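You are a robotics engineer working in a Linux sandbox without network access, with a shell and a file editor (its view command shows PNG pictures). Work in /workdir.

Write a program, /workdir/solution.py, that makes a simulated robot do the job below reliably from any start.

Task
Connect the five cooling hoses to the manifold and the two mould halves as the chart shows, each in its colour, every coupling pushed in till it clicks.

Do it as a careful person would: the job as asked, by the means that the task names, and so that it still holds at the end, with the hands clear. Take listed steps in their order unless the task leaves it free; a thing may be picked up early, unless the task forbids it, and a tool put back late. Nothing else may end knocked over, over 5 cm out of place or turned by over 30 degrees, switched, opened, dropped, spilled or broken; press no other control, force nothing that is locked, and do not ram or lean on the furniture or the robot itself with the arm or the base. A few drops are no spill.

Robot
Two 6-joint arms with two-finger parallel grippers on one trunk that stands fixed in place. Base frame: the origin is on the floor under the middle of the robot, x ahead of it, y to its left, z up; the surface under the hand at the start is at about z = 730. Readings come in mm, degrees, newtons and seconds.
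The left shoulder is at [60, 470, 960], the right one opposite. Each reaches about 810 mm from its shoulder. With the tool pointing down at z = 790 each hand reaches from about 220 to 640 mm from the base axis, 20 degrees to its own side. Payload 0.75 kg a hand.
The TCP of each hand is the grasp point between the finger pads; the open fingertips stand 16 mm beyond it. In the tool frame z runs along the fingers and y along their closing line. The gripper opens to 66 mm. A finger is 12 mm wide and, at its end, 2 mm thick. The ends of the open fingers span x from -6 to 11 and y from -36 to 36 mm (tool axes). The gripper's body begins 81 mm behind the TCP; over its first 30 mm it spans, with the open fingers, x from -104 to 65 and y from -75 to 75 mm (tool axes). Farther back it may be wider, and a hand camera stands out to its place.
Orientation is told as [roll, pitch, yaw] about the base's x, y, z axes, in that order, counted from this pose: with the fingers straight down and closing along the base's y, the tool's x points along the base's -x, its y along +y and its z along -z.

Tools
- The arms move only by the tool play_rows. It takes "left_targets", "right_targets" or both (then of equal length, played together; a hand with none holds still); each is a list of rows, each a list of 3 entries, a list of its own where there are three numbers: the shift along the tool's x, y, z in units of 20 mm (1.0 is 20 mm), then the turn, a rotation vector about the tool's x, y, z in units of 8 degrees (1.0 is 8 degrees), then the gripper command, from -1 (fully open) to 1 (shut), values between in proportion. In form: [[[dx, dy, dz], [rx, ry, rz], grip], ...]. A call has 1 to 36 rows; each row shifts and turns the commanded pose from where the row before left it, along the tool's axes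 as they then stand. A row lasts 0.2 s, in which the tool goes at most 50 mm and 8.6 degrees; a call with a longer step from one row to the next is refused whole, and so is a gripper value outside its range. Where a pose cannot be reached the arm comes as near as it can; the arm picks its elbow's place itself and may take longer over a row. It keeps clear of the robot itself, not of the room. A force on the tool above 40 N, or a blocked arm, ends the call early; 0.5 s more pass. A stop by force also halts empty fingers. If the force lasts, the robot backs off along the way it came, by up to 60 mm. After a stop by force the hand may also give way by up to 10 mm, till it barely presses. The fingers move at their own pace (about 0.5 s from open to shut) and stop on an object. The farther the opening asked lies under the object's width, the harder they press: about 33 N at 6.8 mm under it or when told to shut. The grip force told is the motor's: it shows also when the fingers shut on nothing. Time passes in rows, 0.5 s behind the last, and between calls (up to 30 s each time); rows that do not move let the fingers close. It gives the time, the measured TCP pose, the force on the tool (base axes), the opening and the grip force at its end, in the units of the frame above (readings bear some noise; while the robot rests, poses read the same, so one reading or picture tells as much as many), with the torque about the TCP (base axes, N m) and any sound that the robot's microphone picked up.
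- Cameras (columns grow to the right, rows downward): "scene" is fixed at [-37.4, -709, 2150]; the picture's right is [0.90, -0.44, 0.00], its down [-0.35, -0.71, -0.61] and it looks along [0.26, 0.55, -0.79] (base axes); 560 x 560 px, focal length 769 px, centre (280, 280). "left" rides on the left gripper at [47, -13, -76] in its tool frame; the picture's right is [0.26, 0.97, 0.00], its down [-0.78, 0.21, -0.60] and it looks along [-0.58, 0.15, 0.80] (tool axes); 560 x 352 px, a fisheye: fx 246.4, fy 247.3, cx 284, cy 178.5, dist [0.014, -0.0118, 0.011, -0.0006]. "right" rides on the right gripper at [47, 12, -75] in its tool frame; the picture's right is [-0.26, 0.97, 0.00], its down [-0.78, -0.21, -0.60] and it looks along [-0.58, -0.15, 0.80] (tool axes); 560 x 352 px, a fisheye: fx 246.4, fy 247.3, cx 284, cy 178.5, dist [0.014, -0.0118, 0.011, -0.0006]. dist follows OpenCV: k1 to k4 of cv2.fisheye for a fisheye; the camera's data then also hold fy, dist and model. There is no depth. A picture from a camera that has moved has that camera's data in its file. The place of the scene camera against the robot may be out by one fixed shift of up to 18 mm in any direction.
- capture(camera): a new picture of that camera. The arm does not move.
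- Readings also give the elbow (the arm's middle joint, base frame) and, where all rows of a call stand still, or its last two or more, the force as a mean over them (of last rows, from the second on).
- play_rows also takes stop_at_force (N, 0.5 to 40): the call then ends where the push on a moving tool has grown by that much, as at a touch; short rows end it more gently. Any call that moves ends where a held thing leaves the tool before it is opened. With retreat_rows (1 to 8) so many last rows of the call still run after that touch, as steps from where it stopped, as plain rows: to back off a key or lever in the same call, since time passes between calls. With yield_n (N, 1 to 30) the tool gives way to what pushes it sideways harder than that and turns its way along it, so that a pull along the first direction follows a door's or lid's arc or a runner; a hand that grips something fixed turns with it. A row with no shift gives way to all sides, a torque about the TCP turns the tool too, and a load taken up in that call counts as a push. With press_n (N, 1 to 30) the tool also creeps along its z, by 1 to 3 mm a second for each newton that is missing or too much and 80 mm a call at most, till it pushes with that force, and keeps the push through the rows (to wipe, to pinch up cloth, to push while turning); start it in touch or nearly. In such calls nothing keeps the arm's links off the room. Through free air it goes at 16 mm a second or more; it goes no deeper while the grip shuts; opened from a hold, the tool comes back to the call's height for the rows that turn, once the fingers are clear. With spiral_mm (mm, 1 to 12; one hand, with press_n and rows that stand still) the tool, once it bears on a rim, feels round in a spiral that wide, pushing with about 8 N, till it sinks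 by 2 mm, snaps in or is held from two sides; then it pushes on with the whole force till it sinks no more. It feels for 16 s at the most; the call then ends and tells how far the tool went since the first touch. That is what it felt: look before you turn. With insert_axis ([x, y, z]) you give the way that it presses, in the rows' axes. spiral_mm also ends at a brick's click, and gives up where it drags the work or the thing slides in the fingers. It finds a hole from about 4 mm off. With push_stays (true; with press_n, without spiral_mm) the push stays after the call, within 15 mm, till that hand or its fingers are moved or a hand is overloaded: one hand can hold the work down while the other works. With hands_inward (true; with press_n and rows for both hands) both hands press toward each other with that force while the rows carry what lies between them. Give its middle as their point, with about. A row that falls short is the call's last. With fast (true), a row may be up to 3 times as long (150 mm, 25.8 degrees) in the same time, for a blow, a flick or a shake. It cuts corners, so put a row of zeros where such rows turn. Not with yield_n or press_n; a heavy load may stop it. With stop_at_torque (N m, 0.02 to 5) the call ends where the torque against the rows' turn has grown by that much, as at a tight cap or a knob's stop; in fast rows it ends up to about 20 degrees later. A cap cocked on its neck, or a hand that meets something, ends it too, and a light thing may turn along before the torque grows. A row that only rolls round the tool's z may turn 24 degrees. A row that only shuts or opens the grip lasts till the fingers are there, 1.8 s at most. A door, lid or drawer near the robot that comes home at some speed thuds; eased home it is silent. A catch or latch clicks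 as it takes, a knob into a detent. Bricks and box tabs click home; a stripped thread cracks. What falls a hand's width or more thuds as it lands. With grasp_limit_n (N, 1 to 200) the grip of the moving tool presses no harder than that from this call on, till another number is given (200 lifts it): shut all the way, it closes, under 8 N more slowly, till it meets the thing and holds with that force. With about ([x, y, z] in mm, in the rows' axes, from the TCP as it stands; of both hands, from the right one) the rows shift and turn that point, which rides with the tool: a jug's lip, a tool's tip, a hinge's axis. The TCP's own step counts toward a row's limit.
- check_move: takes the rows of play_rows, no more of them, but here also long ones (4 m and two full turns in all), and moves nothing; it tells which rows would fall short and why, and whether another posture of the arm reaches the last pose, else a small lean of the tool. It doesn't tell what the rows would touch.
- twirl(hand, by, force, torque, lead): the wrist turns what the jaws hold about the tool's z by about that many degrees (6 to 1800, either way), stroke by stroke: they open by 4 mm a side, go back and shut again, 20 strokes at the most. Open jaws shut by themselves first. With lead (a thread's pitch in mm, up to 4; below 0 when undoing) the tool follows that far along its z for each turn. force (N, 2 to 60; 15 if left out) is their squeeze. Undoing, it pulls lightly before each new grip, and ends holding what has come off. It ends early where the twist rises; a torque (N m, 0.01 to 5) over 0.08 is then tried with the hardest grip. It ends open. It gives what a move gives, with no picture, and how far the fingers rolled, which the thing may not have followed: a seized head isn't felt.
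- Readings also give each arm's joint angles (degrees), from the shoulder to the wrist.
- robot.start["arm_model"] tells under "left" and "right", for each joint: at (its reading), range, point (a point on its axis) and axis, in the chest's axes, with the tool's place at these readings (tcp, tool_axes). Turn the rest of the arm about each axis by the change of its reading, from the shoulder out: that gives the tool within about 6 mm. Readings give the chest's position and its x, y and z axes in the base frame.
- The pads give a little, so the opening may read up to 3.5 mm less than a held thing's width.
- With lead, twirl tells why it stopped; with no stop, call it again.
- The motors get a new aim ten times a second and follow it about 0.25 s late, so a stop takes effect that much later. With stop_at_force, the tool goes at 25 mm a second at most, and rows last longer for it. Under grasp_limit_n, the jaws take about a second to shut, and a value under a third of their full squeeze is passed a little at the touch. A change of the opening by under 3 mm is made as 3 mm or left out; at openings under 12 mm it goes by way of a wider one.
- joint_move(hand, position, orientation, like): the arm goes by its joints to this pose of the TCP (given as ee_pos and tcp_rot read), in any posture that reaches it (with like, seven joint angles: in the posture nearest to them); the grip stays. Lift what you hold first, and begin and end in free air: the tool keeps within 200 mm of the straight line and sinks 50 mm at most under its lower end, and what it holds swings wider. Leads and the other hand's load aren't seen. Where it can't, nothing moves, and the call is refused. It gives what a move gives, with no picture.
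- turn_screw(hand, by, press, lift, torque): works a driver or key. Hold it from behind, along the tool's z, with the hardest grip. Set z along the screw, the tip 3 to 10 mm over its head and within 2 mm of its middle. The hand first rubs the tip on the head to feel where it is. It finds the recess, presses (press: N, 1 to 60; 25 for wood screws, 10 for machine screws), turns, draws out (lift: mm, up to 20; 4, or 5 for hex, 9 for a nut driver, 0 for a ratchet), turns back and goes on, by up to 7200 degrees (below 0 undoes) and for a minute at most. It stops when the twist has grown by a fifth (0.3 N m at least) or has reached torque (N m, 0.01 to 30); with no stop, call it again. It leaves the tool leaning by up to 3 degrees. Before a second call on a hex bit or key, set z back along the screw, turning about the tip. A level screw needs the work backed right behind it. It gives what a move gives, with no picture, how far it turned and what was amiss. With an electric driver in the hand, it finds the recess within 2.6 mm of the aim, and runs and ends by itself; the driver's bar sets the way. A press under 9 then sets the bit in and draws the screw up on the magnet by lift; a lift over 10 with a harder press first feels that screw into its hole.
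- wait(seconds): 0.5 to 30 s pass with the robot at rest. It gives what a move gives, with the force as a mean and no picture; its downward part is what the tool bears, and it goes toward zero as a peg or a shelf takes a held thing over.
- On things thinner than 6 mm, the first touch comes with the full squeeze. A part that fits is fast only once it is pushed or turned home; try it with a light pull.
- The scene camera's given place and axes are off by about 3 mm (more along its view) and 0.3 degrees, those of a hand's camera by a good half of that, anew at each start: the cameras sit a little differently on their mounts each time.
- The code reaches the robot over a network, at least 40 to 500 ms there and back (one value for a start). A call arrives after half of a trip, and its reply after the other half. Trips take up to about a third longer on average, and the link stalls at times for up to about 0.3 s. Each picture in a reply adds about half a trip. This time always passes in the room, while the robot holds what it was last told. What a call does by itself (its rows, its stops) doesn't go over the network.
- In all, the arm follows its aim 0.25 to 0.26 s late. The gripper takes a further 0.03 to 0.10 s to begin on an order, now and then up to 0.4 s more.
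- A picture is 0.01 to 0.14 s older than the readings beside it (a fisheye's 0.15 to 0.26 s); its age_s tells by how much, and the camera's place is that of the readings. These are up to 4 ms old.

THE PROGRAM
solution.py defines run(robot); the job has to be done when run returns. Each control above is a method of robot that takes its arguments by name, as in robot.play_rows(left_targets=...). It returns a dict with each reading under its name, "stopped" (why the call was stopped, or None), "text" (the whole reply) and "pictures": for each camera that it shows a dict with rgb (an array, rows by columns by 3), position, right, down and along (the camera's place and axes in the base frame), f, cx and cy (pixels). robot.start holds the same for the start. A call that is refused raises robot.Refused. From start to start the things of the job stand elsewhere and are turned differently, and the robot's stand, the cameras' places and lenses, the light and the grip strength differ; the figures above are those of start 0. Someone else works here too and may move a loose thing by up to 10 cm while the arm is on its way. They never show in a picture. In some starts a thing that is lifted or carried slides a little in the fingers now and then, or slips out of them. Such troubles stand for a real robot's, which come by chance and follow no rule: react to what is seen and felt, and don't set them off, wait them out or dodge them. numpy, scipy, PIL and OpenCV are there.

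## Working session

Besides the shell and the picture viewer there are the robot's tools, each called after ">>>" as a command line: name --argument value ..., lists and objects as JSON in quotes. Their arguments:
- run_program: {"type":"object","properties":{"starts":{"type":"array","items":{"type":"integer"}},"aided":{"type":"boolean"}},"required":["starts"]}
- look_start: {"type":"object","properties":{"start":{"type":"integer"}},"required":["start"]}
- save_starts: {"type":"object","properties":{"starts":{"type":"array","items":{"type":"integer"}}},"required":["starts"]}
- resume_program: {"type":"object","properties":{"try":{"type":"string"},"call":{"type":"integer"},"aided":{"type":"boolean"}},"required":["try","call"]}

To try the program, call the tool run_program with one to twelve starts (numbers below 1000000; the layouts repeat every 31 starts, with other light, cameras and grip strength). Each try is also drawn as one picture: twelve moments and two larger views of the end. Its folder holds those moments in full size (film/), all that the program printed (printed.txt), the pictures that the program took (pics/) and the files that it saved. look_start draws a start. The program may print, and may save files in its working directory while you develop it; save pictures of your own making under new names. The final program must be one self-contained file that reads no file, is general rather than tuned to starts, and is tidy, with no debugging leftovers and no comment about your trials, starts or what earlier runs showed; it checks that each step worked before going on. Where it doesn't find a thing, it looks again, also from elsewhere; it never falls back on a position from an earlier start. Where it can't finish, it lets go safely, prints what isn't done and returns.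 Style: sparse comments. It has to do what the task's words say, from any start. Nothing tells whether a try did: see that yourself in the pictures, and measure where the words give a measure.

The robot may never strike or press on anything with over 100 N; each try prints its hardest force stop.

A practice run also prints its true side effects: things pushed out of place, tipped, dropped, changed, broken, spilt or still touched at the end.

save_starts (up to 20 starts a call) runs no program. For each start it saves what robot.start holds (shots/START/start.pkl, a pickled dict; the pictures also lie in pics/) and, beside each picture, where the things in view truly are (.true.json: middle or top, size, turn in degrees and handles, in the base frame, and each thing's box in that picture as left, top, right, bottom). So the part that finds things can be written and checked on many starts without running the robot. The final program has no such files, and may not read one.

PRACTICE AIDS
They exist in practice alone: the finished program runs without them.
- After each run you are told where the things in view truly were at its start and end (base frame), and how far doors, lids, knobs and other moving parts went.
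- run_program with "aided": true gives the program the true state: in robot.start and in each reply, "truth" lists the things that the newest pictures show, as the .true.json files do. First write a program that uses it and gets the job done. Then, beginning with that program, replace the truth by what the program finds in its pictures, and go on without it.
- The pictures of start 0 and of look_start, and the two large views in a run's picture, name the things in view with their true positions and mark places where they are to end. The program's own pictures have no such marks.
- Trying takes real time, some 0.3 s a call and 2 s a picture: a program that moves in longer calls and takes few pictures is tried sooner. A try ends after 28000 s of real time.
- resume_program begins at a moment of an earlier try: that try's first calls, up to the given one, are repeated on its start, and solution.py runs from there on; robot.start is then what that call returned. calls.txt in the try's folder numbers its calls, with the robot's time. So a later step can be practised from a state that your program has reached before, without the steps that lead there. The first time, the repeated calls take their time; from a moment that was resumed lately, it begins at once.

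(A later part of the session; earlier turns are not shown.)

```bash
cd /workdir && cat src/g_act.py
```

```text
# ---------------------------------------------------------------- handling the hoses

def sighted(views, grasp):
    """The grasp, moved to where close pictures show the thing."""
    if grasp.coupling:
        guess = grasp.coupling
        if grasp.grounded and abs(rise_of(guess.axis)) < 8:
            guess = replace(guess, centre=np.r_[guess.centre[:2], SLEEVE_RADIUS], axis=heading(yaw_of(guess.axis)))
        seen = CouplingFit(views, guess).solve([5, 5, 2 * len(views)], [8, 3 * len(views)])
        pr('hover', seen.centre, seen.centre - grasp.coupling.centre, '%.0f %.0f m %.2f' % (yaw_of(seen.axis), rise_of(seen.axis), seen.match), truth_near(seen.centre))
        if seen.match > .25 and seen.is_near(grasp.coupling, 14, 20):
            return grasp.moved_to(seen)
    else:
        offsets = np.outer(np.arange(-14, 14.1, .5), unit(cross(UP, grasp.axis)))
        strips = grasp.middle + offsets[:, None] + np.outer(np.arange(-12, 13, 3), grasp.axis)
        shown = sample(views[-1].maps, views[-1].project(strips))[..., COLOURS.index(grasp.colour)].mean(1)
        shown = ndi.gaussian_filter1d(shown, 5, mode='constant')
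        best = np.argmax(shown - norm(offsets) / 60)
        pr('hover hose', offsets[best], '%.2f' % shown[best])
        if shown[best] > .45:
            return replace(grasp, middle=grasp.middle + offsets[best])
    raise Setback('it is not where it was')


def touch_down(rig, arm, pose, start, beyond):
    """Lowers the fingers by steps till they bear on something or are so far beyond the pose. Gives their height over it."""
    height = np.inf
    for distance in np.arange(start, -beyond - 10, -3.):
        rig.move(arm, backed_off(pose, distance), free=False, pace=5)
        last, height = height, arm.pose()[2] - pose[2]
        pr('down', distance, arm.pose() - pose, arm.force)
        if height < -beyond:
            break
        if last - height < 1.2:
            rig.move(arm, arm.pose(), free=False)
            break
    return height


def pick(rig, grasp):
    """Looks at the thing from close by, lowers the fingers round it and shuts them. Gives the grasp as made."""
    arm, other = grasp.arm, rig.other(grasp.arm)
    above, hover, _ = grasp.way_in()
    arm.grip = 1 - grasp.opening / 33
    rig.swing({arm: above, other: PARKED[other.side]})
    side_views = []
    if grasp.coupling and not (grasp.grounded and abs(rise_of(grasp.axis)) < 8):
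        across = unit(cross(UP, grasp.axis))
        rig.move(arm, moved(hover, 20 * UP - 40 * np.copysign(1, across[0]) * across), rest=2)
        side_views.append(rig.look(arm))
    rig.move(arm, hover, rest=2)
    for _ in range(2):
        grasp = sighted([*side_views, rig.look(arm)], grasp)
        rig.move(arm, backed_off(grasp.pose(), 24), rest=2)
    pose = grasp.pose()
    rig.settle(arm, backed_off(pose, 22))
    if touch_down(rig, arm, pose, 5, 5 if grasp.grounded else -1) > 4.5 + abs(grasp.roll) / 8:
        raise Setback('the fingers came down on something')
    rig.jaws(arm, 0 if grasp.coupling else 3)
    pr('shut', arm.opening, arm.pose() - pose, arm.force)
    if not -3.6 < arm.opening - 2 * grasp.radius < 1:
        raise Setback('the fingers did not shut on it')
    arm.laden = True
    return grasp


def carry(rig, arm, way):
    """Follows the poses with a hose in the hand. Goes back along them if it is caught."""
    for n, pose in enumerate(way):
        with suppress(Setback):
            rig.move(arm, pose, pace=12, free=False)
        pr('carry', n, arm.pose()[:3] - pose[:3], arm.force, arm.opening)
        if norm(arm.pose()[:3] - pose[:3]) > 17:
            rig.move(arm, *way[max(n - 1, 0)::-1], pace=12, free=False)
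            lower(rig, arm)
            rig.jaws(arm, 25)
            arm.laden = False
            raise Setback('the hose is caught')
        arm.learn_sag()


def lower(rig, arm):
    """Lowers a hand by steps, till the fingers are on the table or on what lies there."""
    pose = arm.pose()
    for height in (30, 22, 15, 9):
        rig.move(arm, at_height(pose, height), free=False, pace=8)
        if arm.pose()[2] > height + 4:
            return


def let_go(rig, arm):
    """Opens the fingers and draws the hand up out of the hoses."""
    rig.jaws(arm, max(25, arm.opening))
    arm.laden = False
    clear = backed_off(arm.pose(), 45)
    rig.move(arm, clear, at_height(clear, max(clear[2], TRAVEL_HEIGHT)), pace=14)


def push(rig, arm, pose, force):
    """Pushes toward the socket and rocks the hand about a pose, so that the coupling does not jam."""
    pose = np.r_[arm.pose()[0] + 1, pose[1:]]
    rocking = [moved(pose, step * (.6 + force / 11) + n / 4 * AHEAD) for n, step in enumerate((UP, -UP, 0, LEFT, -LEFT, 0, 0))]
    with suppress(Setback):
        rig.move(arm, *rocking, free=False, force=min(force, arm.hardest_push(arm.q)) * AHEAD)


def relax(rig, arm):
    for _ in range(3):
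        with suppress(Setback):
            return rig.move(arm, arm.pose(), free=False)


def comes_out(rig, arm):
    """Pulls lightly at a coupling that was not heard to click."""
    pose = arm.pose()
    for force in (6, 10, 13):
        rig.move(arm, moved(pose, -2 * AHEAD), free=False, force=-force * AHEAD)
        pr('pull', arm.pose() - pose, arm.force)
        if arm.pose()[0] < pose[0] - 6:
            return True
    relax(rig, arm)
    return False


def push_from_behind(rig, arm, socket, pose):
    """Takes a coupling behind its sleeve, where it cannot slide, and pushes till it clicks. Tells whether it was there."""
    pose = backed_off(pose, -3)
    rig.move(arm, pose, pace=6)
    rig.settle(arm, pose)
    rig.jaws(arm, 0)
    pr('ferrule', arm.opening, arm.pose() - pose)
    if arm.opening < 4:
        return False
    for force in (10, 16, 20, 23, 26, 28, 30):
        if not rig.clicked and arm.pose()[0] < pose[0] + 16:
            push(rig, arm, pose, force)
            pr('push', force, arm.pose()[:3] - pose[:3], arm.force)
    relax(rig, arm)
    if not rig.clicked and comes_out(rig, arm):
        rig.plugged.remove(socket)
        arm.laden = True
        raise Setback('the coupling does not latch')
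    return True


def reseat(rig, coupling):
    """Pushes a coupling home that stands out of its socket. Tells whether it was there."""
    options = [(*plugging_pose(arm, coupling.socket, 20), arm) for arm in rig.arms]
    pose, _, arm = min(options, key=lambda option: option[1] + 100 * (option[2].spare_reach(option[0]) < 10))
    pose[0], pose[2] = coupling.centre[0] - HALF_COUPLING - 1, pose[2] + MOUTH[2]
    arm.grip, rig.clicked = 1 - 23 / 33, False
    rig.swing({arm: at_height(backed_off(pose, 55), TRAVEL_HEIGHT), rig.other(arm): PARKED[rig.other(arm).side]})
    rig.move(arm, backed_off(pose, 55), rest=2)
    seen = SeatedFit([rig.look(arm)], coupling, blur=.6).solve([4, 4, .5], [3, 1])
    pr('reseat', coupling.socket, seen.centre - SOCKETS[coupling.socket], seen.match, truth_near(seen.centre))
    if seen.match > .3:
        pose[:2] = seen.at(-HALF_COUPLING - 1)[:2]
    rig.move(arm, backed_off(pose, 20))
    return push_from_behind(rig, arm, coupling.socket, pose)


class Plugging:
    """Brings the coupling in a hand into a socket by sight and pushes it home."""
    NUDGES = ((0, 0), (0, 0), (0, -2.6), (0, 2.6), (2.6, 0), (-2.6, 0), (0, 0))
    LOOKOUTS = ((-24, 0, 0), (-28, 0, -5), (-20, 2, 3), (-32, -3, 2), (-18, 0, -6))

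    def __init__(self, rig, grasp, socket):
        self.rig, self.arm, self.socket = rig, grasp.arm, socket
        self.mouth = SOCKETS[socket] + MOUTH
        self.way = way_to_socket(grasp, socket)
        p, R = tool_frame(grasp.pose() if grasp.grounded else np.r_[self.arm.pose()[:3], grasp.pose()[3:]])
        centre = (grasp.coupling.centre - p) @ R * [1, 0, 1]
        self.held = self.taken = replace(grasp.coupling, centre=centre, axis=grasp.coupling.axis @ R)
        self.farther = self.arm.farther

    def held_tip(self):
        """The tip in the tool frame. One finger hides part of the coupling, which so seems to lie toward the other."""
        tip = self.held.at(HALF_COUPLING)
        return tip + self.farther * unit(tip - self.arm.camera) + .06 * self.arm.camera * LEFT

    def tip(self):
        p, R = tool_frame(self.arm.pose())
        return p + R @ self.held_tip() - self.mouth

    def pose_for(self, *tip):
        """The hand's pose with the coupling along the socket's axis and its tip so far from the mouth."""
        R = tool_frame(self.way[-1])[1]
        R = rot(cross(R @ self.held.axis, AHEAD)) @ R
        return pose_of(self.mouth + tip - R @ self.held_tip(), R)

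    def look_from(self, tip):
        """A picture with the tip at about this place, where the near finger leaves the socket in sight."""
        tip = rot(AHEAD * np.radians(self.way[-1][5])) @ (tip + .3 * self.arm.camera * LEFT)
        self.rig.move(self.arm, self.pose_for(*tip), rest=2)
        if self.arm.opening < 11:
            raise Setback('the coupling slipped out')
        return self.rig.look(self.arm)

    def see_coupling(self):
        """Sees against the table how the coupling sits in the fingers."""
        view = self.look_from((-46, 0, -10))
        p, R = view.tool
        seen = replace(self.taken, centre=p + R @ self.taken.centre, axis=R @ self.taken.axis)
        axes = np.c_[seen.axis, R[:, 1], cross(seen.axis, R[:, 1])]
        seen = CouplingFit([view], seen, blur=.6, between_fingers=True).solve([4, 1.5, .3], [1, 6], axes)
        self.held = replace(seen, centre=(seen.centre - p) @ R, axis=seen.axis @ R)
        pr('held', self.held.centre, 'from', self.taken.centre, 'ang', np.degrees(np.arcsin(self.held.axis[1:])), '%.0f' % np.degrees(np.arcsin(self.taken.axis[2])), 'm %.2f' % seen.match, view.sockets, 'now', self.tip(), truth_near(seen.centre))
        if seen.match < .3:
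            raise Setback('the coupling is not seen in the fingers')
        if room_clearance(self.arm, self.pose_for(8, 0, 0), hand_points(15)) < 0 or self.arm.spare_reach(self.pose_for(8, 0, 0)) < 5:
            raise Setback('the coupling sits badly in the fingers')

    def see_socket(self):
        for n, tip in enumerate(self.LOOKOUTS):
            sockets = self.look_from(tip).sockets
            pr('rings', sockets, self.tip())
            if self.socket in sockets or sockets and n >= 2:
                return
        raise Setback('the socket is not seen')

    def enter(self, across):
        """Tells whether the tip found the socket's mouth, and then pushes on till it clicks or the fingers slide."""
        rig, arm = self.rig, self.arm
        for depth in (-14, -8, -3.5):
            rig.move(arm, self.pose_for(depth, *across))
        pr('near', self.tip())
        rig.move(arm, self.pose_for(2, *across), free=False, pace=2)
        pr('touch', self.tip(), arm.force)
        pose, depths = self.pose_for(0, *across + .3 * (self.tip()[1:] - across)), []
        for force in (6, 10, 14, 17, 20, 23):
            push(rig, arm, pose, force)
            depths.append(self.tip()[0])
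            pr('push', force, self.tip(), arm.force)
            gain = depths[-1] - depths[0]
            missed = not rig.clicked and (force == 10 and depths[-1] < 2.5 and gain < 1 or force == 14 and depths[-1] < 6.5 and gain < 2)
            if missed or rig.clicked or depths[-1] > LATCH_DEPTH + 1:
                break
        relax(rig, arm)
        return not missed

    def find_mouth(self):
        for across in self.NUDGES:
            self.see_coupling()
            self.see_socket()
            if self.enter(np.array(across)):
                self.arm.farther += .5 * np.clip(self.farther - self.arm.farther, -3, 3)
                return
            # The tip met the face, which tells how far from the camera it truly is.
            self.farther -= 1.15 * np.clip(self.tip()[0] - .5, -4, 4)
            pr('missed', self.farther)
            self.rig.move(self.arm, self.pose_for(-12, 0, 0), pace=4)
        raise Setback('the coupling does not go in')

    def run(self):
        rig, arm = self.rig, self.arm
        carry(rig, arm, self.way[:-1])
        rig.clicked = False
        try:
            self.find_mouth()
        except Setback:
            if not rig.clicked:
                raise
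        rig.plugged.add(self.socket)
        arm.laden = False
        if not rig.clicked:
            behind = min(self.tip()[0], 8.5) - 2 * HALF_COUPLING
            rig.jaws(arm, 23)
            if not push_from_behind(rig, arm, self.socket, np.r_[self.mouth + behind * AHEAD, self.pose_for(0, 0, 0)[3:]]):
                raise Setback('the fingers missed the coupling in its socket')
```

```bash
cd /workdir && cat src/e_see.py src/d_arm.py
```

```text
# ---------------------------------------------------------------- couplings

@dataclass(eq=False)
class Coupling:
    colour: str
    centre: np.ndarray
    axis: np.ndarray
    match: float = 1.
    socket: str = None

    def at(self, along):
        return self.centre + np.multiply.outer(along, self.axis)

    def echoes(self, other):
        """Whether this is only another coupling, taken to be at a wrong depth."""
        gap = self.centre - other.centre
        return norm(gap) < 13 or norm(gap) < 32 and gap[2] > 7

    def is_near(self, other, distance, degrees):
        return norm(self.centre - other.centre) < distance and self.axis @ other.axis > np.cos(np.radians(degrees))


def seated_in(socket):
    return Coupling(COLOUR_AT[socket], SOCKETS[socket] - SEATED * AHEAD, AHEAD, socket=socket)


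class CouplingFit:
    """Fits the outline of a coupling to the pixels around a guess, in one picture or several."""
    # Tip, sleeve, collar, ferrule and hose: their ends along the axis, their radius and whether they are brass.
    PARTS = ((12, 24, 4.1, 1), (-12, 12, 7.8, 0), (-16, -12, 6.4, 1), (-24, -16, 5, 1), (-60, -24, 4, 0))
    POWERS = (1, 2, 1, 1, 1)

    def __init__(self, views, guess, margin=10., blur=1., between_fingers=False):
        self.guess = guess
        own = COLOURS.index(guess.colour)
        rows = [np.zeros((0, 10))]
        for view in views:
            distance = norm(guess.centre - view.p)
            pixel = distance / view.f[0]
            stride = max(1, int(blur / pixel))
            ends = view.project(guess.at([-32 - margin, 26 + margin]))
            low = np.maximum(ends.min(0) - (9 + margin) / pixel, 0).astype(int)
            high = np.maximum(ends.max(0) + (9 + margin) / pixel, 0).astype(int)
            window = np.s_[low[1]:high[1]:stride, low[0]:high[0]:stride]
            rays, maps = view.rays(view.grid[window].reshape(-1, 2)), view.maps[window].reshape(-1, 3)
            seen, plain, free = maps[:, [own, BRASS]], view.plain[window].reshape(-1, 3), view.free[window].ravel()
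            if between_fingers:
                free = np.maximum(free, ramp(seen.max(1), .7, 1))
            covered = np.delete(maps * plain, [own, BRASS], 1).max(1)
            weight = free * np.maximum(plain[:, own], seen[:, 1]) * (1 - .9 * covered)
            weight = weight * (view.depth[window].ravel() > distance - 12) * (stride * pixel) ** 2 * min(1, 260 / distance) ** 2
            s, t, _ = self._polar(view.p, rays, guess.centre, guess.axis)
            keep = (weight > 0) & (t < 9 + margin) & (s > -32 - margin) & (s < 30 + margin)
            rows.append(np.c_[np.tile(view.p, (len(rays), 1)), rays, seen, weight, np.full(len(rays), pixel)][keep])
        rows = np.vstack(rows)
        self.origins, self.rays, self.seen = rows[:, :3], rows[:, 3:6], rows[:, 6:8]
        self.weight, self.blur = rows[:, 8], np.hypot(rows[:, 9], blur)
        self.mix = np.ones((2, 2)) if own == BRASS else np.eye(2)

    @staticmethod
    def _polar(origins, rays, centre, axis):
        """Where rays pass an axis: how far along it, how far off it, and the cosine between them."""
        offset, cosine = origins - centre, rays @ axis
        sine2 = np.maximum(1 - cosine ** 2, .02)
        along = (offset @ axis - cosine * (offset * rays).sum(-1)) / sine2
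        return along, np.abs((offset * cross(rays, axis)).sum(-1)) / np.sqrt(sine2), cosine

    def _draw(self, centre, axis, blur):
        s, t, cosine = self._polar(self.origins, self.rays, centre, axis)
        sine = np.sqrt(np.maximum(1 - cosine ** 2, .02))
        covers = []
        for back, front, radius, _ in self.PARTS:
            inside = np.minimum(s - back, front - s) * sine + np.sqrt(np.maximum(radius ** 2 - t ** 2, 0)) * np.abs(cosine)
            covers.append(ramp(radius - t, -blur, blur) * ramp(inside, -blur, blur))
        covers = np.array(covers)
        clear = 1 - covers + 1e-6
        before = np.where(cosine < 0, np.cumprod(clear, 0), np.cumprod(clear[::-1], 0)[::-1]) / clear
        return covers * before, s, t

    def _misses(self, centre, axis, blur):
        drawn = self._draw(centre, axis, blur)[0].T @ self.mix[[part[3] for part in self.PARTS]]
        return ((drawn - self.seen) * np.sqrt(self.weight)[:, None]).ravel()

    def solve(self, spread, turn_spread, axes=np.eye(3)):
        """The best fit, held to the guess by spreads along the given axes and in yaw and rise."""
        guess = self.guess
        side = unit(cross(axes[:, 2], guess.axis))
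        turns = np.radians([side, cross(guess.axis, side)])
        prior, steps = np.diag(2 / np.r_[spread, turn_spread] ** 2), np.array([.3, .3, .3, 1, 1])

        def placed(x):
            return guess.centre + axes @ x[:3], unit(guess.axis + x[3:] @ turns)

        x = np.zeros(5)
        for widen in (3, 1.2, 0):
            for _ in range(8):
                misses = self._misses(*placed(x), self.blur + widen)
                J = np.array([self._misses(*placed(x + step), self.blur + widen) - misses for step in np.diag(steps)]).T / steps
                change = np.linalg.solve(J.T @ J + prior, J.T @ misses + prior @ x)
                x = x - np.clip(change, -15 * steps, 15 * steps)
                if np.abs(change / steps).max() < .4 + widen / 2:
                    break
        centre, axis = placed(x)
        return replace(guess, centre=centre, axis=axis, match=self.match(centre, axis))

    def match(self, centre, axis):
        """From 0 to 1: how well the tip, the wide sleeve, the ferrule and the hose are all there."""
        (tip, sleeve, collar, ferrule, hose), s, t = self._draw(centre, axis, self.blur)
        own, brass = self.seen.T
        beyond = (1 - tip - sleeve) * ramp(s, 25, 28) * ramp(t, 5, 3)

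        def share(part, there, prior):
            part = part ** 2 * self.weight
            return (part @ there + 6 * prior) / (part.sum() + 6)

        self.shares = [share(tip, brass, .5) / .65, share(sleeve * (t > 4.5), own, .4) / .75, share(collar + ferrule, brass, .4) / .55,
                       share(hose * (s > -36), own, .6) / .75, share(beyond, 1 - .7 * own, .8) / .95]
        return float(np.prod(np.minimum(self.shares, 1) ** self.POWERS) + .01 * np.sum(self.shares))


class SeatedFit(CouplingFit):
    """The same for a coupling in a socket, whose ring stands in place of the tip."""
    PARTS = ((12, 12.5, RING_RADIUS, 1), *CouplingFit.PARTS[1:])
    POWERS = (0, 1, 1, 1, 0)


# ---------------------------------------------------------------- the hoses on the table

@dataclass(eq=False)
class Hose:
    """A hose's line runs from its first end to its second, which is missing where it is not seen."""
    ends: list
    line: np.ndarray
    sure: bool = True

    @property
    def colour(self):
        return self.ends[0].colour

    def loose_ends(self):
        return [end for end in self.ends if not end.socket]

    def sockets(self):
        return [end.socket for end in self.ends if end.socket]


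class Survey:
    """Several pictures fused into a grid that tells how likely each colour is at each place."""
    LOW, STEP, SHAPE = np.array([-312, -730, 4]), np.array([3, 3, 4]), (130, 315, 27)
    STRIDE = 10.

    def __init__(self, views):
        self.views = views
        self.margins = {}
        points = (np.indices(self.SHAPE).reshape(3, -1).T * self.STEP + self.LOW).astype(np.float32)
        total, weight = np.zeros((2, len(points), 3), np.float32)
        for view in views:
            local = (points - view.p.astype(np.float32)) @ view.R.astype(np.float32)
            pixels, distance = view.pixels(local), norm(local)
            sight = (sample(view.depth, pixels) > distance - 4) * np.minimum(1, 260 / distance) ** 2
            loose = view.maps * view.plain
            known = view.free[..., None] * view.plain * (1 - .8 * np.minimum(loose.sum(2, keepdims=True) - loose, 1))
            total += sample(view.maps * known, pixels) * sight[:, None]
            weight += sample(known, pixels) * sight[:, None]
        self.grid = ((total + .08 * .3) / (weight + .08)).T.reshape(3, *self.SHAPE)
        self.grid[:, block_distance(points).reshape(self.SHAPE) < 0] = 0

    def at(self, channel, points):
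        index = (points - self.LOW) / self.STEP
        index[..., 2] = index[..., 2].clip(0, self.SHAPE[2] - 1)
        return ndi.map_coordinates(self.grid[channel], np.moveaxis(index, -1, 0), order=1, cval=.3)

    def couplings(self, colour):
        """Loose couplings of a colour, the best match first."""
        own = COLOURS.index(colour)
        places = np.argwhere(self.grid[own, :, :, 1:7] > .55) * self.STEP + self.LOW + 4 * UP
        places = places[box_distance(places, *KEEP_OUT[0]) > 0]
        axes = heading(np.arange(0, 180, 15))
        sides = cross(UP, axes)

        def there(channel, s, t):
            return self.at(channel, places[:, None] + s * axes + t * sides)

        wide = np.minimum(there(own, 6, 6) + there(own, -6, 6), there(own, 6, -6) + there(own, -6, -6)) / 2
        ending = 1 - .7 * np.minimum(there(own, 32, 0), there(own, -32, 0))
        scores = wide * ending * np.sqrt((there(BRASS, 17, 0) + .05) * (there(BRASS, -17, 0) + .05))
        best, axes = scores.max(1) * (1 - places[:, 2] / 150), axes[scores.argmax(1)]
        found = []
        self.tried = []
        for _ in range(10 if len(places) else 0):
            n = best.argmax()
            if best[n] < .12:
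                break
            fits = [CouplingFit(self.views, Coupling(colour, places[n], way * axes[n]), blur=1.5).solve([8, 8, 8], [20, 12])
                    for way in (1, -1)]
            fit = max(fits, key=lambda fit: fit.match)
            self.tried.append((best[n], places[n], fit, min(f.match for f in fits)))
            best[(norm(places[:, :2] - places[n, :2]) < 12) | (fit.match > .7) & (norm(places[:, :2] - fit.centre[:2]) < 14)] = 0
            found.append(fit)
        found.sort(key=lambda fit: -fit.match)
        return [fit for n, fit in enumerate(found)
                if fit.match > .25 and fit.centre[2] < 34 and not any(fit.echoes(better) for better in found[:n])]

    def trace(self, start, others):
        """Follows a hose for its length from a coupling. Gives cost and line to each other coupling, and to None."""
        own, count = COLOURS.index(start.colour), round(HOSE_LENGTH[start.colour] / self.STRIDE)
        turns = np.array(list(product((0, -5, 5, -12, 12, -23, 23), (0, -8, 8, -20, 20))), float)
        bending = (turns ** 2).sum(1) / 350
        places = start.at(-HALF_COUPLING)[None]
        angles, costs = np.array([[yaw_of(-start.axis), rise_of(-start.axis)]]), np.zeros(1)
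        lines = places[:, None]
        best = {}
        for step in range(1, count + 3):
            parent = np.repeat(np.arange(len(places)), len(turns))
            angles = (angles[:, None] + turns).reshape(-1, 2)
            ahead = places[parent] + self.STRIDE * heading(*angles.T)
            ahead[:, 2] = np.maximum(ahead[:, 2], HOSE_RADIUS)
            moves = ahead - places[parent]
            angles[:, 1] = rise_of(moves)
            there = (self.at(own, ahead) + self.at(own, ahead - moves / 2)) / 2
            costs = (costs[:, None] + bending).ravel() - 1.5 * np.log(.03 + .97 * there) + np.minimum(ahead[:, 2], 40) / 300
            order = np.argsort(costs)[:6000]
            cells = np.round(np.c_[ahead[order] / [2.5, 2.5, 4], angles[order] / [10, 16]]).astype(np.int64)
            keep = order[np.sort(np.unique(cells @ (1000 ** np.arange(5)), return_index=True)[1])[:500]]
            places, angles, costs = ahead[keep], angles[keep], costs[keep]
            lines = np.concatenate([lines[parent[keep]], places[:, None]], 1)
            if step == count:
                best[None] = costs[0], lines[0]
            for other in others if step >= count - 2 else ():
                gap = other.at(-HALF_COUPLING) - places
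                along = gap @ other.axis
                astray = norm(gap - along[:, None] * other.axis)
                excess = (step - count) * self.STRIDE + along
                total = (costs * count / step + (astray / 3) ** 2 + (along / 8) ** 2 + (excess / 7) ** 2
                         + 15 * (1 - heading(*angles.T) @ other.axis))
                if total.min() < best.get(other, [np.inf])[0]:
                    best[other] = total.min(), lines[total.argmin()]
        return best

    def hoses(self, colour, plugged, earlier):
        """The hoses of a colour: the pairing of couplings that their lines and the earlier hoses bear out best."""
        hoses, ends, count = [], [], 0
        for _, *sockets in (link for link in CHART if link[0] == colour):
            seated = [seated_in(socket) for socket in sockets if socket in plugged]
            if len(seated) == 2:
                hoses.append(Hose(seated, self.trace(seated[0], seated[1:])[seated[1]][1]))
            else:
                ends, count = ends + seated, count + 1
        if not count:
            return hoses
        ends += self.couplings(colour)[:2 * count + 1 - len(ends)]
        traces = {end: self.trace(end, [other for other in ends if other is not end]) for end in ends}
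        before = [end for hose in earlier for end in hose.loose_ends() if end.colour == colour]
        unmoved = {end for end in ends if any(end.is_near(old, 10, 20) for old in before)}
        costs = {Hose([end], traces[end][None][1]): traces[end][None][0] + 8 for end in ends}
        for a, b in combinations(ends, 2):
            if not b.socket:
                there, back = traces[a][b], traces[b][a]
                hose = Hose([a, b], there[1] if there[0] < back[0] else back[1][::-1])
                costs[hose] = min(there[0], back[0]) - 6 * ({a, b} <= unmoved)
        options = []
        for choice in (choice for n in range(count + 1) for choice in combinations(costs, n)):
            used = [end for hose in choice for end in hose.ends]
            if len(set(used)) == len(used):
                unused = sum(500 if end.socket else 30 * end.match for end in ends if end not in used)
                options.append((sum(map(costs.get, choice)) + unused + 30 * (count - len(choice)), choice))
        options.sort(key=lambda option: option[0])
        self.margins[colour] = [round(o[0]) for o in options[:3]]
        for hose in options[0][1]:
            hose.sure = all(hose in choice for cost, choice in options if cost < options[0][0] + 5)
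        return hoses + list(options[0][1])

# ---------------------------------------------------------------- moving the arms

class Setback(Exception):
    """A step did not work and has to be planned anew."""


class Arm:
    """One arm. Its aim leads the joints by their friction, their sag and any wanted push."""
    FRICTION = np.radians([.22, .52, .28, .06, .04, .08])
    STIFFNESS = np.array([100, 250, 230, 40, 130, 35.])
    MOST_LEAD = np.radians(6.6)

    def __init__(self, side, calibration, reply):
        self.side, self.calibration, self.chain = side, calibration, calibration.chains[side]
        self.grip, self.laden = -1., False
        self.camera, self.farther = None, 0.
        self.read(reply)
        self.aim, self.sag, self.lean = self.q, np.zeros(6), np.zeros(6)

    def read(self, reply):
        axes = Rotation.from_euler('xyz', reply[self.side + '_tcp_rot'], degrees=True).as_matrix() @ TOOL_DOWN
        self.told = np.array(reply[self.side + '_ee_pos'], float), axes
        coarse = np.radians(np.array(reply[self.side + '_joint angles'])[JOINTS])
        fine = self.chain.ik(*self.told, coarse)
        self.q = fine if np.abs(fine - coarse).max() < .005 else coarse
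        self.opening = reply[self.side + '_gripper_width']
        self.force = np.array(reply[self.side + '_contact_force'])

    def pose(self):
        return pose_of(*self.calibration.tool(self.side, self.q))

    def joints(self, pose, like=None):
        """The joint readings at which the tool truly has this pose."""
        p, R = self.calibration.to_base(*tool_frame(pose))
        q = self.chain.ik(p, R, like)
        return q - self.calibration.offsets(self.side, q)

    def spare_reach(self, pose):
        return self.chain.spare_reach(*self.calibration.to_base(*tool_frame(pose)))

    def path(self, poses, start=None, q=None, pace=18):
        """Joints along straight lines through the poses."""
        q = self.q if q is None else q
        if start is None:
            start = self.pose()
            start[3] = poses[0][3] + wrap(start[3] - poses[0][3])
        path = []
        for a, b in zip([start, *poses], poses):
            for t in np.linspace(0, 1, int(max(norm(b[:3] - a[:3]) / pace, np.abs(b - a)[3:].max() / 5)) + 2)[1:]:
                q = self.joints(a + t * (b - a), q)
                path.append(q)
        return path

    def give(self, force, q):
        """How far the joints yield to a force with which the held point pushes."""
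        p, R, axes, points = self.chain.frames(q)
        return cross(axes, p + R @ HELD_POINT - points) @ force / 1000 / self.STIFFNESS

    def hardest_push(self, q):
        """The push toward the sockets beyond which the arm would count as blocked."""
        return self.MOST_LEAD / np.abs(self.give(AHEAD, q)).max()

    def rows(self, path, force):
        rows, last, give = [], self.q, self.give(force, self.q)
        for q in path:
            goal = np.clip(q, *self.chain.limits)
            going = np.abs(goal - last) > np.radians(.04)
            self.lean = np.where(going, np.sign(goal - last), self.lean)
            last = np.where(going, goal, last)
            rows += self._rows_to(goal + self.sag + self.lean * self.FRICTION + give)
        return rows

    def _rows_to(self, aim):
        (a, A), (b, B) = self.chain.fk(self.aim), self.chain.fk(aim)
        turn = np.degrees(rotvec(A.T @ B))
        if norm(b - a) > 42 or norm(turn) > 8 or np.abs(aim - self.aim).max() > np.radians(12):
            return self._rows_to((self.aim + aim) / 2) + self._rows_to(aim)
        self.aim = aim
        return [[((b - a) @ A / 20).tolist(), (turn / 8).tolist(), self.grip]]

    def still(self, count):
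        return [[[0, 0, 0], [0, 0, 0], self.grip]] * count

    def learn_sag(self):
        self.sag = np.clip(self.aim - self.q - self.lean * self.FRICTION, -.15, .15)


class Rig:
    """The robot with both arms and their cameras."""

    def __init__(self, robot):
        self.robot = robot
        chest = np.array(robot.start['chest position'])
        self.calibration = Calibration({side: Chain(robot.start['arm_model'][side], chest) for side in SIDES})
        self.arms = [Arm(side, self.calibration, robot.start) for side in SIDES]
        self.clicked = False
        self.plugged = set()

    def other(self, arm):
        return self.arms[arm is self.arms[0]]

    def _listen(self, reply):
        self.clicked |= any(sound in str(reply.get('heard')) for sound in ('snap', 'click'))

    def _send(self, rows):
        length = max(map(len, rows.values()))
        rows = {arm.side + '_targets': own + arm.still(length - len(own)) for arm, own in rows.items()}
        for first in range(0, length, 36):
            try:
                reply = self.robot.play_rows(**{name: own[first:first + 36] for name, own in rows.items()})
                stopped = reply['stopped']
            except self.robot.Refused as refusal:
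                reply, stopped = self.robot.wait(seconds=.5), str(refusal)
            self._listen(reply)
            for arm in self.arms:
                arm.read(reply)
                if stopped and arm.side + '_targets' in rows:
                    arm.aim = arm.q
            if stopped:
                raise Setback(stopped)

    def play(self, paths, force=np.zeros(3), free=True, rest=1):
        """Plays paths of joints for one arm or both; free says that nothing is being touched."""
        self._send({arm: arm.rows(path, force) + arm.still(rest) for arm, path in paths.items()})
        for arm in paths if free else ():
            arm.learn_sag()

    def move(self, arm, *poses, pace=18, **how):
        self.play({arm: arm.path(poses, pace=pace)}, **how)

    def swing(self, poses):
        """Takes hands to poses by the joints' shortest way, high over the table."""
        self.play({arm: list(np.linspace(arm.q, arm.joints(pose), 3)[1:]) for arm, pose in poses.items()}, rest=2)

    def settle(self, arm, pose, within=1., tries=3):
        for _ in range(tries):
            if norm(arm.pose()[:3] - pose[:3]) < within:
                return
            self.move(arm, pose)

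    def jaws(self, arm, opening):
        arm.grip = float(np.clip(1 - opening / 33, -1, 1))
        self._send({arm: arm.still(1)})

    def look(self, arm, *taken):
        reply = self.robot.capture(camera=arm.side)
        self._listen(reply)
        view = View(reply['pictures'][arm.side], arm.told, arm.opening)
        arm.camera = view.mount[0]
        view.sockets = self.calibration.observe(view, arm.side, arm.q, self.plugged | set(taken))
        return view.mind_blocks()
```

```bash
cd /workdir && ls runs | tail -12 && cat sh.sh st.py t4.py t11.py tops.py src/y_log.py src/z_run.py src/z_r2.py res.py
```

```text
014_start1
015_start0
015_start15
015_start22
015_start7
016_start7
017_start7
018_start7
019_start1
019_start7
020_start0
020_start24
# sh.sh run from to
awk -v a=$2 -v b=$3 '$1>=a && $1<=b' runs/$1/out.txt | grep -vE "^[0-9]+ +(option|red|blue|yellow|seated|survey)" | sed 's/; the commanded.*//;s/  */ /g;s/\[ /[/g' | cut -c1-190
import re,sys,glob
for r in sys.argv[1:]:
    print('==',r); cur=''
    for l in open('runs/%s/out.txt'%r):
        w=l.split()
        if len(w)<2: continue
        nums=lambda s:[float(x) for x in re.findall(r'-?\d+\.?\d*',s)]
        if w[1]=='PLUG':
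            if cur: print(cur)
            cur='%s %s %s %s:'%(w[0],w[2][0],w[3],w[4][0])
        elif w[1]=='touch': n=nums(l)[1:]; cur+=' |T(%.0f,%.0f,%.0f)'%tuple(n[:3])
        elif w[1]=='push': n=nums(l)[1:]; cur+=' %d:%.1f'%(n[0],n[1])
        elif w[1]=='ferrule': cur+=' F%.0f'%float(w[2])
        elif 'snap' in l: cur+=' SNAP'
        elif w[1]=='SETBACK' and cur: cur+=' !'+' '.join(w[-20:])[-130:].split(';')[0][-28:]; print(cur) if '|T' in cur else 0; cur=''
    print(cur)
# offline planning: t4.py run:surveytag ...
exec(open('t5.py').read().split("if __name__")[0])
def tag(n): return ''
def show(j): pass
class Done(Exception): pass
def pick(rig,g): raise Done
_L={}
def mkjob(run,tg):
    if run not in _L: _L.clear(); _L[run]=rawlog(run)
    L=_L[run]; idx=[i for i,e in enumerate(L) if e[0]=='capture' and e[3]['tag']=='survey_'+tg][:8]
    class R: start=L[0][2]
    job=Job(R); vars(job.rig.calibration).update(L[min(idx[-1]+1,len(L)-1)][3]['cal'])
    job.plugged|=L[idx[0]][3]['job']['plugged']; job.vain_rounds=L[idx[0]][3]['job']['vain_rounds']
    job.survey=Survey([view_at(L,i) for i in idx]); job.hoses=[h for c in COLOURS for h in job.survey.hoses(c,job.plugged,[])]
    for h in job.hoses:
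        if len(h.sockets())<2: pr('  ', h.colour, h.sure, *['%s %.0f m%.2f' % (e.socket or e.centre, yaw_of(e.axis), e.match) for e in h.ends], h.line[-1] if len(h.ends) < 2 else '')
    return job
if __name__=='__main__':
  ims=[]
  for a in sys.argv[1:]:
    print('==',a); job=mkjob(*a.split(':')); t=time.time()
    try: print(job.step())
    except Done: pass
    print('time %.1f'%(time.time()-t)); ims.append(cv2.resize(topview(job.survey,job.hoses),None,fx=.6,fy=.6,interpolation=cv2.INTER_AREA))
  mont(ims,3,'v/a.png',sys.argv[1:])
# t11.py run call call ... : the pictures of these capture calls
exec(open('t5.py').read().split("if __name__")[0])
L=rawlog(sys.argv[1]); base=L[0][3]['base']; ims=[]; names=[]
for a in sys.argv[2:]:
    if a[0]=='t': ims.append(cv2.resize(cv2.imread('runs/%s/top%02d.png'%(sys.argv[1],int(a[1:]))),(560,231))); ims[-1]=np.pad(ims[-1],((0,121),(0,0),(0,0))); names.append(a); continue
    e=L[int(a)-base]; d=e[2]['pictures'][e[1]['camera']]; ims.append(cv2.imdecode(d['rgb'],1)[...,::-1].copy()); names.append(a)
mont(ims,3 if len(ims)>4 else 2,'v/a.png',names)
import sys,cv2
from mont import mont
r=sys.argv[1]; ks=[int(a) for a in sys.argv[2:]]
mont([cv2.resize(cv2.imread('runs/%s/top%02d.png'%(r,k)),None,fx=.55,fy=.55,interpolation=cv2.INTER_AREA) for k in ks],3,'v/a.png',ks)
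# ---- development only
import pickle, sys, time, traceback, copy
np.set_printoptions(linewidth=200, suppress=True, precision=1)
LOG = []; OUT = []; STATE = {}; RESUME = None
def pr(*a):
    if not OUT: OUT.append(open('out.txt', 'w'))
    print(STATE.get('n', 0), *a, file=OUT[0], flush=True)
class Spy:
    def __init__(s, robot):
        s.r = robot; s.start = RESUME['start'] if RESUME else robot.start; s.Refused = robot.Refused
        STATE['n'] = RESUME['base'] if RESUME else 0
        LOG.append(('start', {}, s.start, dict(base=STATE['n'], cal=RESUME and RESUME['cal'])))
    def __getattr__(s, name):
        def f(**k):
            o = getattr(s.r, name)(**k); STATE['n'] += 1
            job = STATE['job']; rig = job.rig
            if 'truth' in o and name == 'capture': STATE['truth'] = o['truth']
            o2 = dict(o); o2.pop('text', None)
            if name == 'capture':
                o2['pictures'] = {c: {**d, 'rgb': cv2.imencode('.png', d['rgb'])[1]} for c, d in o['pictures'].items()}
            elif o['stopped'] or o.get('heard'): pr('   **', o['stopped'], o.get('heard'))
            STATE['reply'] = o if name != 'capture' else STATE.get('reply')
            LOG.append((name, k if name == 'capture' else {n: len(v) if isinstance(v, list) else v for n, v in k.items()}, o2,
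                        dict(tag=STATE.get('tag'), cal=copy.deepcopy({n: v for n, v in vars(rig.calibration).items() if n != 'chains'}), job=dict(plugged=copy.copy(job.plugged), vain_rounds=job.vain_rounds),
                             arms={a.side: dict(lean=a.lean, aim=a.aim, sag=a.sag, grip=a.grip, laden=a.laden, camera=a.camera, farther=a.farther) for a in rig.arms})))
            if STATE['n'] % 100 == 0: save()
            return o
        return f
def save(): pickle.dump(LOG, open('log.pkl', 'wb'))
def begin(robot):
    job = STATE['job'] = Job(Spy(robot))
    if RESUME:
        vars(job.rig.calibration).update(copy.deepcopy(RESUME['cal'])); vars(job).update(RESUME['job'] or {}); job.rig.plugged = job.plugged
        for a in job.rig.arms: vars(a).update(RESUME['arms'][a.side])
    return job
def truth_near(p):
    cal = STATE['job'].rig.calibration
    T = [((np.array(t['centre']) - cal.x[:3]) @ rot(UP * cal.x[3]), t['tilt'], t['centre']) for t in STATE.get('truth') or [] if t['name'].endswith('coupling')]
    if T:
        t = min(T, key=lambda t: norm(t[0] - p)); return 'TRUE %s tilt %s' % (t[0] - p, t[1])
    return ''
def tag(name):
    STATE['k'] = STATE.get('k', 0) + (name == 'survey'); STATE['tag'] = '%s_%d' % (name, STATE['k'])
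    return 'cpu %.0f' % time.process_time()
def show(job):
    sv = job.survey
    pr('survey', STATE['k'], sv.margins, 'cpu %.0f' % time.process_time())
    for h in job.hoses:
        if len(h.sockets()) < 2: pr('  ', h.colour, h.sure, *['%s %.0f m%.2f' % (e.socket or e.centre, yaw_of(e.axis), e.match) for e in h.ends], h.line[-1] if len(h.ends) < 2 else '')
    out = []
    for c, *ss in CHART:
        for s in ss:
            if s in job.plugged:
                f = SeatedFit(sv.views, seated_in(s), blur=1.5).solve([3, 3, 3], [2, 2]); out.append('%s %s %.2f' % (s, f.centre - SOCKETS[s], f.match))
    if out: pr('   seated', *out)
    g = np.moveaxis(sv.grid[..., :2].max(-1), 0, -1); k = 3
    im = np.clip(g @ np.array([[0, 0, 255], [255, 60, 0], [0, 255, 255]], np.float32), 0, 255).astype(np.uint8)
    im = cv2.resize(im[::-1, ::-1], None, fx=k, fy=k)
    px = lambda p: np.int32((np.array(sv.SHAPE[:2]) - .5 - (p[..., :2] - sv.LOW[:2]) / 3) * k)[..., ::-1]
    for h in job.hoses:
        cv2.polylines(im, [px(h.line)], False, dict(red=(180, 180, 255), blue=(255, 220, 150), yellow=(255, 255, 255))[h.colour], 2 if len(h.sockets()) == 2 else 1)
        for a in h.ends: cv2.arrowedLine(im, tuple(px(a.at(-24))), tuple(px(a.at(24))), (255, 0, 255), 2)
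    cv2.imwrite('top%02d.png' % STATE['k'], im)
def run(robot):
    job = begin(robot); job.ROUNDS = 22
    try:
        pr('END', job.work(), sorted(job.plugged))
    except Exception: pr(traceback.format_exc())
    finally: save()
_enter, _push = Plugging.enter, push
def half(self, across):
    global push
    if len(self.rig.plugged) in (1, 7) and not STATE.get(len(self.rig.plugged)):
        push = lambda rig, arm, pose, force: _push(rig, arm, pose, min(force, 11))
        ok = _enter(self, across); push = _push
        if ok: STATE[len(self.rig.plugged)] = 1; self.rig.clicked = True; pr('LEFT HALF IN')
        return ok
    return _enter(self, across)
Plugging.enter = half
def run(robot):
    job = begin(robot); job.ROUNDS = 20
    try:
        pr('END', job.work(), sorted(job.plugged))
    except Exception: pr(traceback.format_exc())
    finally: save()
# usage: res.py run call experiment.py  -> solution.py that restores the rig's state at that call
exec(open('dev.py').read())
import base64,os,zlib
run,call,exp=sys.argv[1],int(sys.argv[2]),sys.argv[3]
L=load(run); st=L[0][2]
base=L[0][3].get('base',0); i=call-base
m=L[i][3]
if 'cal' in m: c=m['cal']
else:
    cal,V=views(run,i+1); c={k:getattr(cal,k) for k in ('x','P','found','seen_at','sightings')}
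    for h in SIDES: m['arms'][h].update(camera=[v for v in V if v.side==h][-1].mount[0],grip=-1. if L[i][2][h+'_gripper_width']>60 else 1. if L[i][2][h+'_finger_force']>20 else 1-L[i][2][h+'_gripper_width']/33)
last=[e[2] for e in L[:i+1] if e[0]!='capture'][-1]
start={**{k:v for k,v in last.items() if k not in('pictures','truth')},'arm_model':st['arm_model'],'chest position':st['chest position']}
S=dict(start=start,cal=c,arms=m['arms'],base=call,job=m.get('job'))
open('/tmp/exp.py','w').write('RESUME = pickle.loads(__import__("zlib").decompress(__import__("base64").b64decode(%r)))\n'%base64.b64encode(zlib.compress(pickle.dumps(S)))+open(exp).read())
os.system('sh mk.sh /tmp/exp.py')
```

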